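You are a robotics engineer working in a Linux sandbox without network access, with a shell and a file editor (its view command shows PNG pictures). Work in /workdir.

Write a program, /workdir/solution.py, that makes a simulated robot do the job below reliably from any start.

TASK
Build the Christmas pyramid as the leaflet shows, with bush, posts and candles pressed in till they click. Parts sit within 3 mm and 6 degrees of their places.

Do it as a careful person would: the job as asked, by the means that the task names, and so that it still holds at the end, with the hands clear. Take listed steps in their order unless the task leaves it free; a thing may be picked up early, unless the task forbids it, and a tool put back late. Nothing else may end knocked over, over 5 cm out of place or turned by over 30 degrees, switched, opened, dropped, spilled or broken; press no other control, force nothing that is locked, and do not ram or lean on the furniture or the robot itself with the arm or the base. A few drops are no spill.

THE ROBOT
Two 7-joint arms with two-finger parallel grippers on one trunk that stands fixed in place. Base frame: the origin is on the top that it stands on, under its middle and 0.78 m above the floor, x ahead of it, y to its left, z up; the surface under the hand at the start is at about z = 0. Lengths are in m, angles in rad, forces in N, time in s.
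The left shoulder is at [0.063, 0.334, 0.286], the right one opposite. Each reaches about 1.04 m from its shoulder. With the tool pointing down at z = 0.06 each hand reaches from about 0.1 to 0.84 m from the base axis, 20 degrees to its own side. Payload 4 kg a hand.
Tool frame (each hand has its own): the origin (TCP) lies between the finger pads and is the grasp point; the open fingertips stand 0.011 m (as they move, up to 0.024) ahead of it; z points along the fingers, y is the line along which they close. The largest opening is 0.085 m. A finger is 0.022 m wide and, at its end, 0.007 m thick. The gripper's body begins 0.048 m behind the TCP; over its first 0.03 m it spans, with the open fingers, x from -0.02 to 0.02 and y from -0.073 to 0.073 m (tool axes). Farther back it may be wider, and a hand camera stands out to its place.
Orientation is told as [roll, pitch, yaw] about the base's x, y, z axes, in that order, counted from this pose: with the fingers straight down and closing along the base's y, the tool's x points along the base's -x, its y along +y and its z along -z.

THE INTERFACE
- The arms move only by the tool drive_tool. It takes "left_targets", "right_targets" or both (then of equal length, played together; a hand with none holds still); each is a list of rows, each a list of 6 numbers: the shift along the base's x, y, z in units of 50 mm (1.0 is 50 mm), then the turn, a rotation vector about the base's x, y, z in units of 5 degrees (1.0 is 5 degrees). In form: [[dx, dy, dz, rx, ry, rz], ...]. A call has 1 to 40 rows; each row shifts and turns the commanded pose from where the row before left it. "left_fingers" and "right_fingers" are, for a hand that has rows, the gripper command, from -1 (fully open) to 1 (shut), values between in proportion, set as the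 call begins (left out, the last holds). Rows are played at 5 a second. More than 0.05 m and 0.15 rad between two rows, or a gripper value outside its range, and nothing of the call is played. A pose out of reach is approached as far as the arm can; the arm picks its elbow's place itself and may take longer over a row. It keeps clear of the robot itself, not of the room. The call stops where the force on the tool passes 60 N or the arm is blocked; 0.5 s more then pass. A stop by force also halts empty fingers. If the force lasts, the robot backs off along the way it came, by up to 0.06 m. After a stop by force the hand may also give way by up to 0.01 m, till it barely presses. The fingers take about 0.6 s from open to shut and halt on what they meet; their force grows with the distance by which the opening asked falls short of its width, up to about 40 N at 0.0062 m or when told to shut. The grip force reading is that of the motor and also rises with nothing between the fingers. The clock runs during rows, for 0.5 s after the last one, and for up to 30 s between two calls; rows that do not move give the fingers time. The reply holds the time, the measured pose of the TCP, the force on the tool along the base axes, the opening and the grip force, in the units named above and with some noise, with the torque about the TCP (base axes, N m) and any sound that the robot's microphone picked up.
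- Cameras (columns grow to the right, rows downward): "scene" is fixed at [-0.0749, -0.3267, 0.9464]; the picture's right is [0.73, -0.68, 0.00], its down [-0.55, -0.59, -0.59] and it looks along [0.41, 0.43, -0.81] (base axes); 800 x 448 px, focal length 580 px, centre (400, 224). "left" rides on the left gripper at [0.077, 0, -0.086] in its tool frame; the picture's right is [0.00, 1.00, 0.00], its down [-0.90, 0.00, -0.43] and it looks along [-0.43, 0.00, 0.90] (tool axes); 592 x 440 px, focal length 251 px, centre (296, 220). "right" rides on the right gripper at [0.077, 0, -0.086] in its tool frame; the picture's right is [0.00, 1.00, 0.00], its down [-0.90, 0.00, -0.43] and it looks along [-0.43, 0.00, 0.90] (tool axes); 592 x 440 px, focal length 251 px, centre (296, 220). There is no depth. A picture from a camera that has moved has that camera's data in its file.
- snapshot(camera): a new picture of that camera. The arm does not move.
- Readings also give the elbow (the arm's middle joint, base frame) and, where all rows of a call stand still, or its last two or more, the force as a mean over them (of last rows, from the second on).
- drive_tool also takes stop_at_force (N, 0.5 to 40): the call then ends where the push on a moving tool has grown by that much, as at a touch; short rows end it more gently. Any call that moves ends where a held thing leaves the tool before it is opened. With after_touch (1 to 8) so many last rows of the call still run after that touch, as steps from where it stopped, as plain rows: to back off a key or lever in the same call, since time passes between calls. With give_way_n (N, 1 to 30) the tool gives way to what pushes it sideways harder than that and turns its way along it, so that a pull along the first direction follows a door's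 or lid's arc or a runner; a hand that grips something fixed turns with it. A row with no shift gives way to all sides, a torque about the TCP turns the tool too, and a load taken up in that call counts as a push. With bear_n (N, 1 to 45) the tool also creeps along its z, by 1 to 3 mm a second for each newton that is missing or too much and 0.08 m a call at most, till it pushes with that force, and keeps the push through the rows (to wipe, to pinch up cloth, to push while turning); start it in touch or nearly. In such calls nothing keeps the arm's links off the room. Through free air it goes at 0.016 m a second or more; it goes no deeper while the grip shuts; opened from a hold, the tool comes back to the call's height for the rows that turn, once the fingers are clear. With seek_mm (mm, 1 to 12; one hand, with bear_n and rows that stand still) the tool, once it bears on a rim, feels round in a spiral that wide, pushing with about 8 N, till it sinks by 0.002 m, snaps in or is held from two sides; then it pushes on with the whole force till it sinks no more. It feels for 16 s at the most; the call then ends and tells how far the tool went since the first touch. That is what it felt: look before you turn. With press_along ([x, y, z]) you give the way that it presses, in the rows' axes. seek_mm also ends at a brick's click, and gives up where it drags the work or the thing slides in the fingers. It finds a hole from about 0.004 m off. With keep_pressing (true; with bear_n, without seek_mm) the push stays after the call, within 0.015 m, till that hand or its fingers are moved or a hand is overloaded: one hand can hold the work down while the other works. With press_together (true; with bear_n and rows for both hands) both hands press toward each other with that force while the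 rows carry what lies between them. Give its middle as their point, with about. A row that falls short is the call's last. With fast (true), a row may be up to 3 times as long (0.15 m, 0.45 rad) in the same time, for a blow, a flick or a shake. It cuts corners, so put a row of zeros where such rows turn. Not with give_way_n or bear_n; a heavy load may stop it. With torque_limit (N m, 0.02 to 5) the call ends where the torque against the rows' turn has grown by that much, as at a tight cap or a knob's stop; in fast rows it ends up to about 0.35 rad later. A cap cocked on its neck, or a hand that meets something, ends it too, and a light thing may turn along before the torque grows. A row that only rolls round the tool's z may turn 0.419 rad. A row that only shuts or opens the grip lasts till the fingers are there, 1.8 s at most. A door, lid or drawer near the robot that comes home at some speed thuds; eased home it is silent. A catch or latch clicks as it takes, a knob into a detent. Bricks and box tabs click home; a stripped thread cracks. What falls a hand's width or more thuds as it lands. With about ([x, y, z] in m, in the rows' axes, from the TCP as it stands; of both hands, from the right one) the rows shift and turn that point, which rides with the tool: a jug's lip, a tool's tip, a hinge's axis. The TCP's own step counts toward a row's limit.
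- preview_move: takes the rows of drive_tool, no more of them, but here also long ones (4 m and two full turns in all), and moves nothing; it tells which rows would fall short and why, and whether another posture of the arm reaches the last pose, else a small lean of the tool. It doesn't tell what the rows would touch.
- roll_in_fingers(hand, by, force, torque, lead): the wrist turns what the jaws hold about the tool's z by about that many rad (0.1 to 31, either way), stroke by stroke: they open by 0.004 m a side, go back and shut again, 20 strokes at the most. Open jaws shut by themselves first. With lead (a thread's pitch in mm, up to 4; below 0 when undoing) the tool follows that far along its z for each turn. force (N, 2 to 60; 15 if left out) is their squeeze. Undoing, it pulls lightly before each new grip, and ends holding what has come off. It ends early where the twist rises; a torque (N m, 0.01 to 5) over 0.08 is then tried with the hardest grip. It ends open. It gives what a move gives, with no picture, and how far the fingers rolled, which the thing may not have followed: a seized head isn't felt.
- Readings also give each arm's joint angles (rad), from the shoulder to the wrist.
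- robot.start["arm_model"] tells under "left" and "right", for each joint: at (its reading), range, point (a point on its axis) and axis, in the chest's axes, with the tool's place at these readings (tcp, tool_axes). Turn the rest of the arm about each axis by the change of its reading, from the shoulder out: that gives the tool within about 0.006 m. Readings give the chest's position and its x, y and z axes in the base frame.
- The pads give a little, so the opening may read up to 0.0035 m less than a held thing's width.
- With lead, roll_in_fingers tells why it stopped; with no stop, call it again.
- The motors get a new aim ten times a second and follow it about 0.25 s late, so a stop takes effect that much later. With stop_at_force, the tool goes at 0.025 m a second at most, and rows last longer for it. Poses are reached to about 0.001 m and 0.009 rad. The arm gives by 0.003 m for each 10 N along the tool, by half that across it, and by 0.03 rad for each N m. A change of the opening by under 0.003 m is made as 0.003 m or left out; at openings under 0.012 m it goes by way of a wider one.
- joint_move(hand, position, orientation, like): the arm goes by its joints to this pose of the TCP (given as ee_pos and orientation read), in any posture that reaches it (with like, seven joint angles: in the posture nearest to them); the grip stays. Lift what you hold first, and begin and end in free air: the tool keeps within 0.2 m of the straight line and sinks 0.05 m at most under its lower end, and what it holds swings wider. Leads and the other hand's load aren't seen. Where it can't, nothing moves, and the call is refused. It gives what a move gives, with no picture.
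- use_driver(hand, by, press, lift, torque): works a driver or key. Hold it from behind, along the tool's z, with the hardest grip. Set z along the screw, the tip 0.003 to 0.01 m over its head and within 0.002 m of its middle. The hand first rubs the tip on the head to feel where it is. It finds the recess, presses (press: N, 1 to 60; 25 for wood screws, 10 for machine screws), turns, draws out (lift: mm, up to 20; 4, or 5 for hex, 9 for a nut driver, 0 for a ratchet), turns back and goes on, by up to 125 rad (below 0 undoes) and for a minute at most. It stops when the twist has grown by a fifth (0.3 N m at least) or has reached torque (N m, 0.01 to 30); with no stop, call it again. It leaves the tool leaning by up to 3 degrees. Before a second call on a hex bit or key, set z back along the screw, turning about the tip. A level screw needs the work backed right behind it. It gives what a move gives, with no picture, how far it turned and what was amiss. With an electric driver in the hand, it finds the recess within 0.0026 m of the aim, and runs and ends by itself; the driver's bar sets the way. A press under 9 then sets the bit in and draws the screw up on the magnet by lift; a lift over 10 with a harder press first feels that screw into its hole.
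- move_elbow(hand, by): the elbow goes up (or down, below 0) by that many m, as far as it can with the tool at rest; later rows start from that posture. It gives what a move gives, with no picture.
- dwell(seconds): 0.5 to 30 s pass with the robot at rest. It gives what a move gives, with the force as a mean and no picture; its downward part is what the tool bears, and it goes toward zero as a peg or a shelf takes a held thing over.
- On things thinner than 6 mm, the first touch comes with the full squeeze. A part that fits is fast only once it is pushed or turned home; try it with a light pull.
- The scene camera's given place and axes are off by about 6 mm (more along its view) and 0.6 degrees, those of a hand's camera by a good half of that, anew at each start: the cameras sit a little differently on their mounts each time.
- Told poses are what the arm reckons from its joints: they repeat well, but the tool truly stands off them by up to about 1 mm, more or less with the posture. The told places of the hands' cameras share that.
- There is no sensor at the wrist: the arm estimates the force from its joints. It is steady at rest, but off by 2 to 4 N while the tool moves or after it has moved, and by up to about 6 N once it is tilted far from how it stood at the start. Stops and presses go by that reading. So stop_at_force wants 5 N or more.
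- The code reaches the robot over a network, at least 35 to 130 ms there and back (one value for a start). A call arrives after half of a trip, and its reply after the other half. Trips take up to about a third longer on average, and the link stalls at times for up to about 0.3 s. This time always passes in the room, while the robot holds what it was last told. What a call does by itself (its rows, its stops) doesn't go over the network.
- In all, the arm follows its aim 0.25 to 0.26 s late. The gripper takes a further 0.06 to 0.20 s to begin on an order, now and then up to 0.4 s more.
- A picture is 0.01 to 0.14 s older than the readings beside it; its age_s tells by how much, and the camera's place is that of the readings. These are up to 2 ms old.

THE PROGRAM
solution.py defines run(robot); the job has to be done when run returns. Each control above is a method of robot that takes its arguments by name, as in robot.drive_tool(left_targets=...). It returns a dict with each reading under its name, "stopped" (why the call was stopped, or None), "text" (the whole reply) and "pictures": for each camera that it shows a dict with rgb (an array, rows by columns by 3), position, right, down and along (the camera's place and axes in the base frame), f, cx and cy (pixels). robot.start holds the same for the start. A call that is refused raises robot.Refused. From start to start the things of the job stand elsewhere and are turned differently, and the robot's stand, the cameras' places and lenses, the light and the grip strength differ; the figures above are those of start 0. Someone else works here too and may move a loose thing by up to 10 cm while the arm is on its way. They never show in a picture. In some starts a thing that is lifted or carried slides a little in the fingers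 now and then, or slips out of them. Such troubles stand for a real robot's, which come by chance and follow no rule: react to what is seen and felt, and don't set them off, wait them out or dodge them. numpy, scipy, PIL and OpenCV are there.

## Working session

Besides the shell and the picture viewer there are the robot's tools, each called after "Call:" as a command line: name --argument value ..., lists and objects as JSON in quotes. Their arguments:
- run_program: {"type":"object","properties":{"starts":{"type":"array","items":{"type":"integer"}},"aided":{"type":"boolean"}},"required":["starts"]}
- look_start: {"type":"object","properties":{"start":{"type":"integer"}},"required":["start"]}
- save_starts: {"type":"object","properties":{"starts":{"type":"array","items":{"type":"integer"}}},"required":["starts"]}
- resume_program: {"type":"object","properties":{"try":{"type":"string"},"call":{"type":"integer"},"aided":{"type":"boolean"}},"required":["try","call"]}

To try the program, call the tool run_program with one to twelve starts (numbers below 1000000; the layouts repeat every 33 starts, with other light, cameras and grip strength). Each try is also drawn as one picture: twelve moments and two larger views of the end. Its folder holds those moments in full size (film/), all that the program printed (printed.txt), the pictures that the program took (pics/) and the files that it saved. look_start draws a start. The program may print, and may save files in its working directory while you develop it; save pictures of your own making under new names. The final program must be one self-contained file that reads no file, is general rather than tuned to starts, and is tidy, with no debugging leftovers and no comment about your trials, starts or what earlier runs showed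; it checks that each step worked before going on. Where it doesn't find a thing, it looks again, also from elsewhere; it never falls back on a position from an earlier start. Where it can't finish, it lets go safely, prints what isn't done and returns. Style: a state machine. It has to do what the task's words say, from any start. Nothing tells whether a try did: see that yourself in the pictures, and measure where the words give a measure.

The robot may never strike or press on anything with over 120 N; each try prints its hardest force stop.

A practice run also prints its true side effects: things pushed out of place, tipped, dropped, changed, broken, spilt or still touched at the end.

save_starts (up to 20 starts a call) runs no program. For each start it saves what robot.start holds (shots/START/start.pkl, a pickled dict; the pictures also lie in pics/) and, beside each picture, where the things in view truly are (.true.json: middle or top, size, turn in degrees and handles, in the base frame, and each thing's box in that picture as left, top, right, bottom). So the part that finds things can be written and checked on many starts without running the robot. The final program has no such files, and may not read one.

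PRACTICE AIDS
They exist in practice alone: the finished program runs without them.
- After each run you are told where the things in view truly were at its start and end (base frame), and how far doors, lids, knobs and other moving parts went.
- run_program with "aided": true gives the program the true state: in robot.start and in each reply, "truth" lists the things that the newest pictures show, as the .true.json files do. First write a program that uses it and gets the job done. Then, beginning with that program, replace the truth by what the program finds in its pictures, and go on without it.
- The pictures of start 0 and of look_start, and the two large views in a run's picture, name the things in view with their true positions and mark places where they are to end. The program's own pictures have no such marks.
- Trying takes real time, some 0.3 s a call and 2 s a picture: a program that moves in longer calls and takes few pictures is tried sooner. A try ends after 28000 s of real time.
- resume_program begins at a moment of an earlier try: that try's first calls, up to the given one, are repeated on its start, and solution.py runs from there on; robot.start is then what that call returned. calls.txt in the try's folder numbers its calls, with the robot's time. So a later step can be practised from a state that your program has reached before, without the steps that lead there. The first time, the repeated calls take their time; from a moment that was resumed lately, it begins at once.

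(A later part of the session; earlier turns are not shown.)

```bash
cd /workdir; ls -la . src dev data | head -80
```

```text
.:
total 64
drwxr-xr-x 10 agent agent  4096 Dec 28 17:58 .
drwxr-xr-x 22 root  root   4096 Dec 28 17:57 ..
drwxr-xr-x  2 agent agent  4096 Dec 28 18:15 data
drwxr-xr-x  2 agent agent  4096 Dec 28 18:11 dev
-rw-r--r--  1 agent agent   505 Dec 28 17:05 mont.py
drwxr-xr-x  2 agent agent  4096 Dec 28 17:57 pics
drwxr-xr-x 13 agent agent  4096 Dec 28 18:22 runs
drwxr-xr-x 35 agent agent  4096 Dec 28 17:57 shots
-rw-r--r--  1 agent agent 10854 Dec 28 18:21 solution.py
drwxr-xr-x  2 agent agent  4096 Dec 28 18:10 src
drwxr-xr-x  3 agent agent  4096 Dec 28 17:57 start0
-rw-r--r--  1 agent agent  1027 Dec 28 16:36 tab.py
drwxr-xr-x  2 agent agent  4096 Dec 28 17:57 v

data:
total 51556
drwxr-xr-x  2 agent agent     4096 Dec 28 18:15 .
drwxr-xr-x 10 agent agent     4096 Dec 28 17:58 ..
-rw-r--r--  1 agent agent    16992 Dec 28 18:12 dims.pkl
-rw-r--r--  1 agent agent 17814244 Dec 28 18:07 explore0.pkl
-rw-r--r--  1 agent agent  5937331 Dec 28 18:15 survey_11.pkl
-rw-r--r--  1 agent agent  5486872 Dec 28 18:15 survey_18.pkl
-rw-r--r--  1 agent agent  5939758 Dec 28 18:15 survey_2.pkl
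-rw-r--r--  1 agent agent  5641101 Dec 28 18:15 survey_25.pkl
-rw-r--r--  1 agent agent  5741739 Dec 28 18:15 survey_29.pkl
-rw-r--r--  1 agent agent  6187209 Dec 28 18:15 survey_5.pkl

dev:
total 40
drwxr-xr-x  2 agent agent 4096 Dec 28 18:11 .
drwxr-xr-x 10 agent agent 4096 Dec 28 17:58 ..
-rw-r--r--  1 agent agent 2546 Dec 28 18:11 ba.py
-rw-r--r--  1 agent agent 1101 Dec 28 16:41 base0.py
-rw-r--r--  1 agent agent 5294 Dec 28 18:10 dims.py
-rw-r--r--  1 agent agent  957 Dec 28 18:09 dv.py
-rw-r--r--  1 agent agent  833 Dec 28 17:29 k.py
-rw-r--r--  1 agent agent 2588 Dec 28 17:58 rec.py
-rw-r--r--  1 agent agent  851 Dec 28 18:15 t.py

src:
total 36
drwxr-xr-x  2 agent agent 4096 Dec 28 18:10 .
drwxr-xr-x 10 agent agent 4096 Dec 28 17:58 ..
-rw-r--r--  1 agent agent 2203 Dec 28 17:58 10_geometry.py
-rw-r--r--  1 agent agent 3854 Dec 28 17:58 20_arm.py
-rw-r--r--  1 agent agent 7813 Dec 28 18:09 30_shapes.py
-rw-r--r--  1 agent agent 1544 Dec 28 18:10 45_gripper.py
-rw-r--r--  1 agent agent 7472 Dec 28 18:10 50_vision.py
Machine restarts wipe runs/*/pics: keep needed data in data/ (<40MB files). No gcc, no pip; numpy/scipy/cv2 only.
Source is in src/*.py (concatenated by build.sh into solution.py); experiments in dev/
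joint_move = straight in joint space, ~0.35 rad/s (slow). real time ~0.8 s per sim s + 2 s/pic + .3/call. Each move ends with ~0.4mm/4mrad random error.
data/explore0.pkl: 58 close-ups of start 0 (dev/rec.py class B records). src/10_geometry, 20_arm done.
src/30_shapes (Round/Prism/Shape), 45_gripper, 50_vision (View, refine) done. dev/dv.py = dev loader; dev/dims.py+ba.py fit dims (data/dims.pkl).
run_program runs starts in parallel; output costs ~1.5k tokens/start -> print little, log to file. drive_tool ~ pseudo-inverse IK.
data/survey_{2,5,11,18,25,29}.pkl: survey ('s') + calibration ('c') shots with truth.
```

```bash
cd /workdir; for f in src/*.py; do echo "#### $f"; cat $f; done
```

```text
#### src/10_geometry.py
import itertools
import math
from dataclasses import dataclass, field

import cv2
import numpy as np
from scipy import ndimage
from scipy.spatial.transform import Rotation

MM = 0.001
DEG = math.pi / 180
X, Y, Z = np.eye(3)
HANDS = ("left", "right")
DOWN = np.diag([-1.0, 1.0, -1.0])


# ---------------------------------------------------------------- rigid motions

def unit(v):
    v = np.asarray(v, float)
    return v / np.maximum(np.linalg.norm(v, axis=-1, keepdims=True), 1e-12)


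def wrap(angle, period=2 * math.pi):
    return (angle + period / 2) % period - period / 2


def turn(vector):
    """Rotation matrix of a rotation vector."""
    return cv2.Rodrigues(np.asarray(vector, float).reshape(3, 1))[0]


def rotvec(matrix):
    return Rotation.from_matrix(matrix[:3, :3]).as_rotvec()


def pose(position=(0, 0, 0), rotation=None):
    out = np.eye(4)
    out[:3, 3] = position
    if rotation is not None:
        out[:3, :3] = rotation
    return out


def inverse(t):
    return pose(-t[:3, :3].T @ t[:3, 3], t[:3, :3].T)


def carry(t, points):
    return np.asarray(points) @ t[:3, :3].T + t[:3, 3]


def shifted(t, by):
    return pose(t[:3, 3] + by, t[:3, :3])


def between(a, b, share):
    return pose(a[:3, 3] + share * (b[:3, 3] - a[:3, 3]),
                turn(share * rotvec(b[:3, :3] @ a[:3, :3].T)) @ a[:3, :3])


def gap(a, b):
    """Distance and angle from one pose to another."""
    cosine = (np.trace(b[:3, :3] @ a[:3, :3].T) - 1) / 2
    return float(np.linalg.norm(b[:3, 3] - a[:3, 3])), math.acos(min(1.0, max(-1.0, cosine)))


def swing(a, b):
    """The least rotation that takes direction a to direction b."""
    axis = np.cross(a, b)
    if np.linalg.norm(axis) < 1e-9:
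        axis = 1e-12 * np.cross(a, X if abs(a[0]) < 0.9 else Y)
    return turn(axis / np.linalg.norm(axis) * math.atan2(np.linalg.norm(axis), np.dot(a, b)))


def yaw_of(t):
    return math.atan2(t[1, 0] - t[0, 1], t[0, 0] + t[1, 1])


def lean_of(t):
    return math.acos(min(1.0, max(-1.0, t[2, 2])))


def tool_turn(yaw=0.0, pitch=0.0, roll=0.0):
    """Tool orientation; a positive pitch lifts the camera's side."""
    return turn(Z * yaw) @ turn(Y * pitch) @ turn(X * roll) @ DOWN

#### src/20_arm.py

# ---------------------------------------------------------------- arm kinematics

def spin_z(a):
    c, s, zero = np.cos(a), np.sin(a), np.zeros_like(a)
    return np.stack([c, -s, zero, s, c, zero, zero, zero, zero + 1], -1).reshape(*np.shape(a), 3, 3)


def spin_y(a):
    c, s, zero = np.cos(a), np.sin(a), np.zeros_like(a)
    return np.stack([c, zero, s, zero, zero + 1, zero, -s, zero, c], -1).reshape(*np.shape(a), 3, 3)


class Kinematics:
    """An arm with a ball shoulder, an elbow and a ball wrist, sized from the robot's arm model."""

    SWIVELS = np.linspace(-1.2, 1.2, 13)

    def __init__(self, model, chest):
        now, points, axes = np.eye(4), [], []
        for at, point, axis in zip(model["at"], model["point"], model["axis"]):
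            points.append(carry(now, point))
            axes.append(now[:3, :3] @ axis)
            back = turn(-at * unit(axis))
            now = now @ pose(point - back @ point, back)
        tcp = carry(now, model["tcp"])
        self.sign = np.sign([a[1] + a[2] for a in axes])
        self.shoulder = np.array([points[0][0], points[0][1], points[1][2]]) + chest
        self.upper = points[3][2] - points[1][2]
        self.fore = points[5][2] - points[3][2]
        self.hand = tcp[2] - points[5][2]
        self.rest = now[:3, :3] @ np.array(model["tool_axes"]).T
        self.low, self.high = np.array(model["range"]).T

    def forward(self, joints):
        """Elbow, wrist and tool pose at these joint angles."""
        q = np.asarray(joints) * self.sign
        r = spin_z(q[0]) @ spin_y(q[1])
        elbow = self.shoulder + self.upper * r[:, 2]
        r = r @ spin_z(q[2]) @ spin_y(q[3])
        wrist = elbow + self.fore * r[:, 2]
        r = r @ spin_z(q[4]) @ spin_y(q[5]) @ spin_z(q[6])
        return elbow, wrist, pose(wrist + self.hand * r[:, 2], r @ self.rest)

    def postures(self, tool, swivels=SWIVELS):
        """Joint angles that reach a tool pose, and their costs (infinite beyond the limits)."""
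        wrist = tool[:3, 3] - self.hand * tool[:3, 2]
        line = wrist - self.shoulder
        span = np.linalg.norm(line)
        bend = (span ** 2 - self.upper ** 2 - self.fore ** 2) / (2 * self.upper * self.fore)
        if abs(bend) > 0.97:
            return np.zeros((1, 7)), np.array([np.inf])
        line = line / span
        rise = math.acos((self.upper ** 2 + span ** 2 - self.fore ** 2) / (2 * self.upper * span))
        up = unit(Z - line * line[2])
        swivel = np.tile(swivels, 4)
        back = np.repeat([1.0, 1.0, -1.0, -1.0], len(swivels))
        flip = np.repeat([1.0, -1.0, 1.0, -1.0], len(swivels))
        upper = math.cos(rise) * line + math.sin(rise) * (
            np.outer(np.cos(swivel), up) + np.outer(np.sin(swivel), np.cross(line, up)))
        q1 = np.arctan2(back * upper[:, 1], back * upper[:, 0])
        q2 = back * np.arccos(upper[:, 2])
        r = spin_z(q1) @ spin_y(q2)
        fore = np.einsum("nji,nj->ni", r, wrist - self.shoulder - self.upper * upper)
        q3 = np.arctan2(fore[:, 1], fore[:, 0])
        q4 = np.full_like(q1, math.acos(bend))
        r = (r @ spin_z(q3) @ spin_y(q4)).transpose(0, 2, 1) @ tool[:3, :3] @ self.rest.T
        q5 = np.arctan2(flip * r[:, 1, 2], flip * r[:, 0, 2])
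        q6 = flip * np.arccos(np.clip(r[:, 2, 2], -1, 1))
        q7 = np.arctan2(flip * r[:, 2, 1], -flip * r[:, 2, 0])
        q = np.stack([q1, q2, q3, q4, q5, q6, q7], 1) * self.sign
        room = np.minimum(q - self.low, self.high - q)
        room[:, 3] *= 3
        cost = (swivel ** 2 + 0.15 * q3 ** 2 + 0.1 * q5 ** 2
                + 8 * (np.maximum(0, 0.5 - room) ** 2).sum(1) + 12 * np.maximum(0, 0.45 - abs(q6)) ** 2)
        return q, np.where(room.min(1) > 0.12, cost, np.inf)

    def best(self, tool):
        q, cost = self.postures(tool)
        return q[cost.argmin()], float(cost.min())
#### src/30_shapes.py

# ---------------------------------------------------------------- solids

SIDES = 16


def circle(count):
    angle = np.arange(count) * 2 * math.pi / count
    return np.stack([np.cos(angle), np.sin(angle), 0 * angle], 1)


def steps(length, spacing):
    count = max(1, round(length / spacing))
    return (np.arange(count) + 0.5) / count


class Round:
    """A cylinder or cone along z, perhaps bored; sizes in mm."""

    def __init__(self, paint, z0, z1, r0, r1=None, bore=0.0, at=(0, 0), rims=(True, True)):
        self.paint, self.rims = paint, rims
        self.z0, self.z1, self.r0, self.bore = z0 * MM, z1 * MM, r0 * MM, bore * MM
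        self.r1 = self.r0 if r1 is None else r1 * MM
        self.at = np.array([at[0], at[1], 0.0]) * MM
        self.slope = (self.r0 - self.r1) / (self.z1 - self.z0)

    def planes(self):
        side = circle(SIDES) + self.slope * Z
        reach = side @ self.at + self.r0 * math.cos(math.pi / SIDES) + self.slope * self.z0
        norm = math.hypot(1, self.slope)
        return np.r_[side / norm, [Z, -Z]], np.r_[reach / norm, self.z1, -self.z0]

    def edges(self, spacing):
        """Rows of point, tangent and the normals of the two faces that meet there."""
        for z, radius, face, drawn in ((self.z0, self.r0, -Z, self.rims[0]), (self.z1, self.r1, Z, self.rims[1])):
            for r, bored in ((radius, False), (self.bore, True)):
                if drawn and r > 1.2 * MM:
                    out = circle(int(np.clip(2 * math.pi * r / spacing, 10, 90)))
                    flat = np.tile(face, (len(out), 1))
                    yield np.stack([self.at + z * Z + r * out, np.cross(Z, out), flat,
                                    flat if bored else unit(out + self.slope * Z)], 1)

    def flanks(self, spacing):
        """Rows of axis point, radius and slope, from which the outline is found for any eye."""
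        share = steps(self.z1 - self.z0, spacing)
        return np.c_[self.at + np.outer(self.z0 + share * (self.z1 - self.z0), Z),
                     self.r0 + share * (self.r1 - self.r0), np.full(len(share), self.slope)]

    def skin(self, spacing):
        levels = np.linspace(0, 1, 2 + int((self.z1 - self.z0) / spacing))
        rings = [(self.z0 + s * (self.z1 - self.z0), self.r0 + s * (self.r1 - self.r0)) for s in levels]
        rings += [(self.z1, r) for r in np.arange(self.r1 - spacing, self.bore, -spacing)]
        return np.concatenate([self.at + z * Z + r * circle(6 + int(2 * math.pi * r / spacing)) for z, r in rings])


class Prism:
    """A convex outline (counterclockwise) drawn up along the z of a frame; sizes in mm."""

    def __init__(self, paint, outline, z0, z1, frame=None, hole=None):
        self.paint, self.z0, self.z1 = paint, z0 * MM, z1 * MM
        self.frame = np.eye(4) if frame is None else frame
        self.outline = np.c_[np.array(outline) * MM, np.zeros(len(outline))]
        self.hole = None if hole is None else np.c_[np.array(hole) * MM, np.zeros(len(hole))]
        self.out = np.cross(unit(np.roll(self.outline, -1, 0) - self.outline), Z)

    def planes(self):
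        normals = np.r_[self.out, [Z, -Z]] @ self.frame[:3, :3].T
        return normals, np.r_[(self.out * self.outline).sum(1), self.z1, -self.z0] + normals @ self.frame[:3, 3]

    def edges(self, spacing):
        lines = []
        for i, (a, b) in enumerate(zip(self.outline, np.roll(self.outline, -1, 0))):
            lines += [(a + self.z0 * Z, b + self.z0 * Z, -Z, self.out[i]),
                      (a + self.z1 * Z, b + self.z1 * Z, Z, self.out[i])]
            if self.z1 - self.z0 > 4 * MM:
                lines.append((a + self.z0 * Z, a + self.z1 * Z, self.out[i - 1], self.out[i]))
        if self.hole is not None:
            lines += [(a + self.z1 * Z, b + self.z1 * Z, Z, Z) for a, b in zip(self.hole, np.roll(self.hole, -1, 0))]
        for a, b, n1, n2 in lines:
            points = carry(self.frame, a + np.outer(steps(np.linalg.norm(b - a), spacing), b - a))
            rest = np.array([unit(b - a), n1, n2]) @ self.frame[:3, :3].T
            yield np.concatenate([points[:, None], np.tile(rest, (len(points), 1, 1))], 1)

    def flanks(self, spacing):
        return np.zeros((0, 5))

    def skin(self, spacing):
        middle = self.outline.mean(0)
        rim = np.concatenate([np.linspace(a, b, 1 + int(np.linalg.norm(b - a) / spacing), endpoint=False)
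                              for a, b in zip(self.outline, np.roll(self.outline, -1, 0))])
        levels = np.linspace(self.z0, self.z1, 2 + int((self.z1 - self.z0) / spacing))
        inner = middle + (rim[::2] - middle) * 0.4 + self.z1 * Z
        return carry(self.frame, np.concatenate([rim + z * Z for z in levels] + [inner]))


def rect(x0, x1, y0, y1):
    return [(x0, y0), (x1, y0), (x1, y1), (x0, y1)]


class Shape:
    """A rigid thing made of convex solids."""

    def __init__(self, solids, spacing=2.0):
        self.solids, spacing = solids, spacing * MM
        edges = [(e, s.paint) for s in solids for e in s.edges(spacing)]
        flanks = [(s.flanks(spacing), s.paint) for s in solids]
        self.edges = np.concatenate([e for e, _ in edges])
        self.flanks = np.concatenate([f for f, _ in flanks])
        self.paints = np.array([p for rows, p in edges + flanks + flanks for _ in rows])
        planes = [s.planes() for s in solids]
        self.normals = np.concatenate([n for n, _ in planes])
        self.reaches = np.concatenate([r for _, r in planes])
        self.firsts = np.cumsum([0] + [len(r) for _, r in planes[:-1]])
        self.skin = np.concatenate([s.skin(5 * MM) for s in solids])
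        self.middle = (self.skin.min(0) + self.skin.max(0)) / 2
        self.radius = np.linalg.norm(self.skin - self.middle, axis=1).max()

    def distance(self, points):
        """A lower bound of each point's distance from the shape; negative inside."""
        return np.maximum.reduceat(points @ self.normals.T - self.reaches, self.firsts, 1).min(1)

    def hides(self, points, eye):
        """Whether the shape stands between each point and the eye."""
        ray = eye - points
        depth = self.reaches - 0.15 * MM - points @ self.normals.T
        rate = ray @ self.normals.T
        cross = depth / np.where(abs(rate) < 1e-12, 1e-12, rate)
        enter = np.maximum.reduceat(np.where(rate < -1e-12, cross, 0), self.firsts, 1)
        leave = np.minimum.reduceat(np.where(rate < -1e-12, 1, cross), self.firsts, 1)
        return (np.maximum(enter, 0) < np.minimum(leave, 1)).any(1)

    def contour(self, eye):
        """Edge points that an eye sees, with tangents, outward directions (zero on creases) and paints."""
        point, tangent, n1, n2 = self.edges.transpose(1, 0, 2)
        front1, front2 = ((eye - point) * n1).sum(1) > 0, ((eye - point) * n2).sum(1) > 0
        points, tangents, seen = [point], [tangent], [front1 | front2]
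        outward = [(n1 + n2) * (front1 != front2)[:, None]]
        axis, radius, slope = self.flanks[:, :3], self.flanks[:, 3], self.flanks[:, 4]
        look = eye - axis
        cosine = (radius - slope * look[:, 2]) / np.maximum(np.hypot(look[:, 0], look[:, 1]), 1e-9)
        for side in (-1, 1):
            angle = np.arctan2(look[:, 1], look[:, 0]) + side * np.arccos(np.clip(cosine, -1, 1))
            out = np.stack([np.cos(angle), np.sin(angle), 0 * angle], 1)
            points.append(axis + radius[:, None] * out)
            tangents.append(unit(Z - slope[:, None] * out))
            outward.append(out + slope[:, None] * Z)
            seen.append(abs(cosine) < 1)
        points, keep = np.concatenate(points), np.flatnonzero(np.concatenate(seen))
        keep = keep[~self.hides(points[keep], eye)]
        return points[keep], np.concatenate(tangents)[keep], np.concatenate(outward)[keep], self.paints[keep]
#### src/45_gripper.py

# ---------------------------------------------------------------- the hand

LENS = pose((0.0768, 0.0, -0.0858), np.array([[0, -0.9026, -0.4305], [1, 0, 0], [0, -0.4305, 0.9026]]))
WIDEST = 0.085
SIDEWAYS = pose(rotation=np.array([Y, Z, X]).T)
_hands = {}


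def fingertip(opening):
    """How far the fingertips stand ahead of the TCP."""
    return math.sqrt(0.0565 ** 2 - (opening / 2 - 0.005) ** 2) - 0.0322


def hand_shape(opening):
    """The gripper with its camera and wrist, in the tool frame."""
    key = round(opening / (2 * MM))
    if key not in _hands:
        g, tip = float(key), fingertip(2 * key * MM) / MM
        solids = []
        for frame in (SIDEWAYS, pose(rotation=turn(Z * math.pi)) @ SIDEWAYS):
            solids += [
                Prism("pad", rect(g, g + 7.5, tip - 38, tip), -11, 11, frame),
                Prism("pad", [(g + 7, tip - 52), (g + 32, tip - 56), (g + 30, tip - 44), (g + 12, tip - 22),
                              (g + 7, tip - 18)], -13.5, 13.5, frame),
                Prism("pad", [(8, -80), (g / 4 + 60, -88), (g + 32, tip - 48), (g + 9, tip - 32), (g + 2, tip - 38)],
                      -19.5, 19.5, frame)]
        solids += [Prism("pad", rect(-31, 31, -40, 40), -95, -61), Round("pad", -145, -80, 42),
                   Round("pad", -330, -145, 48)]
        front = Shape(solids, 8)
        camera = [Prism("pad", rect(-23, 23, -23, 23), -28, 2, LENS), Prism("pad", rect(30, 80, -18, 18), -135, -105)]
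        _hands[key] = front, Shape(solids + camera, 8)
    return _hands[key]
#### src/50_vision.py

# ---------------------------------------------------------------- pictures

def sample(image, points):
    """The image's values at an array of (column, row) places, interpolated."""
    flat = np.ascontiguousarray(points, np.float32).reshape(len(points), -1, 2)
    values = cv2.remap(image, flat, None, cv2.INTER_LINEAR, borderMode=cv2.BORDER_REPLICATE)
    return values.reshape(*points.shape[:-1], *image.shape[2:])


class Mount:
    """Where a hand's camera truly sits, relative to its told place."""

    def __init__(self):
        self.error = np.eye(4)


class View:
    """One picture of a hand's camera."""

    TINTS = np.array([[1 / 3, 1 / 3, 1 / 3], [1.3, -1.3, 0], [0.6, 0.6, -1.2]], np.float32)

    def __init__(self, picture, mount, opening):
        self.rgb, self.mount = np.asarray(picture["rgb"]), mount
        u, _, vt = np.linalg.svd(np.array([picture["right"], picture["down"], picture["along"]]).T)
        self.told = pose(picture["position"], u @ vt)
        self.tool = self.told @ inverse(LENS)
        self.focal, self.centre = picture["f"], np.array([picture["cx"], picture["cy"]]) - 0.5
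        self.smooth = cv2.GaussianBlur(self.rgb.astype(np.float32), (0, 0), 0.6)
        self.tints = self.smooth @ self.TINTS.T
        self.free = self.clear_of_hand(opening)
        self.cache = {}

    @property
    def camera(self):
        return self.told @ self.mount.error

    def clear_of_hand(self, opening):
        mask = np.ones(self.rgb.shape[:2], np.uint8)
        for solid in hand_shape(opening)[0].solids[:7]:
            seen = carry(inverse(LENS @ self.mount.error), solid.skin(8 * MM))
            seen = seen[seen[:, 2] > 0.01]
            hull = cv2.convexHull((self.centre + self.focal * seen[:, :2] / seen[:, 2:]).round().astype(np.int32))
            cv2.fillConvexPoly(mask, hull, 0)
        mask[[0, -1]] = mask[:, [0, -1]] = 0
        return cv2.erode(mask, np.ones((5, 5), np.uint8))

    def project(self, points):
        seen = carry(inverse(self.camera), points)
        depth = seen[..., 2:]
        return np.where(depth > 0.01, self.centre + self.focal * seen[..., :2] / np.maximum(depth, 0.01), -9.0)

    def lookup(self, image, pixels):
        """The nearest values of an image; its border stands for all that lies outside."""
        columns = np.clip(pixels[..., 0] + 0.5, 0, image.shape[1] - 1).astype(np.intp)
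        rows = np.clip(pixels[..., 1] + 0.5, 0, image.shape[0] - 1).astype(np.intp)
        return image[rows, columns]

    def shows(self, points):
        return self.lookup(self.free, self.project(points)) > 0

    def contour(self, shape, place, others=()):
        """The part of a shape's contour that this picture shows, in the shape's own frame."""
        eye = self.camera[:3, 3]
        rows = shape.contour(carry(inverse(place), eye))
        points = carry(place, rows[0])
        keep = self.shows(points)
        middle = carry(place, shape.middle)
        for other, where in others:
            centre = carry(where, other.middle)
            share = np.clip((centre - eye) @ (middle - eye) / ((middle - eye) @ (middle - eye)), 0, 1)
            if np.linalg.norm(eye + share * (middle - eye) - centre) < other.radius + shape.radius:
                back = inverse(where)
                keep[keep] = ~other.hides(carry(back, points[keep]), carry(back, eye))
        return [r[keep] for r in rows]

    def across(self, points, tangents):
        """Pixels of edge points, the edges' normals in the picture, and the pixels that a metre of edge covers."""
        pixels = self.project(points)
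        along = (self.project(points + 1e-4 * tangents) - pixels) / 1e-4
        length = np.linalg.norm(along, axis=1)
        return pixels, np.c_[along[:, 1], -along[:, 0]] / np.maximum(length, 1e-9)[:, None], length

    def edges_near(self, pixels, normals, reach):
        """Offsets and strengths (0 to 1) of the picture's edges along each normal."""
        offsets = np.arange(-reach - 1.5, reach + 1.6, 0.5)
        line = pixels[:, None] + offsets[:, None] * normals[:, None]
        side = np.c_[-normals[:, 1], normals[:, 0]][:, None]
        before, level, after = (sample(self.tints, line + k * side) for k in (-1, 0, 1))
        level = (before + level + after) / 3
        scale = np.sqrt(np.maximum(level[:, 1:-1, 0], 25) / 100)
        change = np.linalg.norm(level[:, 2:] - level[:, :-2], axis=2) / scale
        sideways = np.linalg.norm(after - before, axis=2)[:, 1:-1] / (2 * scale)
        low, top, high = change[:, :-2], change[:, 1:-1], change[:, 2:]
        peak = (top > low) & (top >= high) & (sideways[:, 1:-1] < 0.6 * top)
        exact = offsets[2:-2] + 0.25 * (high - low) / np.maximum(2 * top - low - high, 1e-6)
        return exact, np.where(peak, top ** 2 / (top ** 2 + 5.0 ** 2), 0)

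    def match(self, points, tangents, slack):
        """For each edge point: its offset from the likeliest edge, a weight, and the offset's gradient in space."""
        pixels, normals, length = self.across(points, tangents)
        offsets, strengths = self.edges_near(pixels, normals, math.ceil(2.5 * slack))
        likely = strengths * np.exp(-0.5 * (np.minimum(abs(offsets), 50) / slack) ** 2)
        rows, best = np.arange(len(points)), likely.argmax(1)
        camera = self.camera
        seen = carry(inverse(camera), points)
        gradient = self.focal / seen[:, 2:] * np.c_[normals, -(normals * seen[:, :2]).sum(1) / seen[:, 2]]
        share = np.minimum(1, length * MM)
        return np.clip(offsets[rows, best], -50, 50), likely[rows, best], share, gradient @ camera[:3, :3].T


@dataclass
class Fit:
    place: np.ndarray
    score: float
    count: float


def nudge(place, step, pivot):
    """A pose moved by a shift and by a turn about a point."""
    rotation = turn(step[3:])
    return pose(pivot + step[:3] + rotation @ (place[:3, 3] - pivot), rotation @ place[:3, :3])


def refine(shape, start, views, spread, others=(), slacks=(3, 2.5, 2, 1.5, 1.2, 1, 0.8, 0.8), axes=None, pivot=None):
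    """Fits a shape's pose to the edges in the views.

    spread: how far the pose may be from the start, as three shifts and three turns along `axes`.
    """
    pivot = shape.middle if pivot is None else pivot
    frame = np.kron(np.eye(2), np.eye(3) if axes is None else axes)
    prior = frame @ np.diag(1 / np.asarray(spread, float) ** 2) @ frame.T
    place, score, count = start, 0.0, 0.0
    for index, slack in enumerate(slacks):
        if index % 3 == 0:
            contours = [v.contour(shape, place, others) for v in views]
        centre = carry(place, pivot)
        off = np.r_[centre - carry(start, pivot), rotvec(place @ inverse(start))]
        normal, right, score, count = prior.copy(), -prior @ off, 0.0, 0.0
        for view, (points, tangents, _, _) in zip(views, contours):
            if len(points) < 6:
                continue
            points = carry(place, points)
            offset, likely, share, gradient = view.match(points, tangents @ place[:3, :3].T, slack)
            rows = np.c_[gradient, np.cross(points - centre, gradient)]
            weight = likely * share / max(1.0, share.sum() / 150)
            normal += rows.T @ (rows * weight[:, None])
            right += rows.T @ (offset * weight)
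            score, count = score + likely @ share, count + share.sum()
        place = nudge(place, np.linalg.solve(normal, right), centre)
    return Fit(place, score / max(count, 10.0), count)
```

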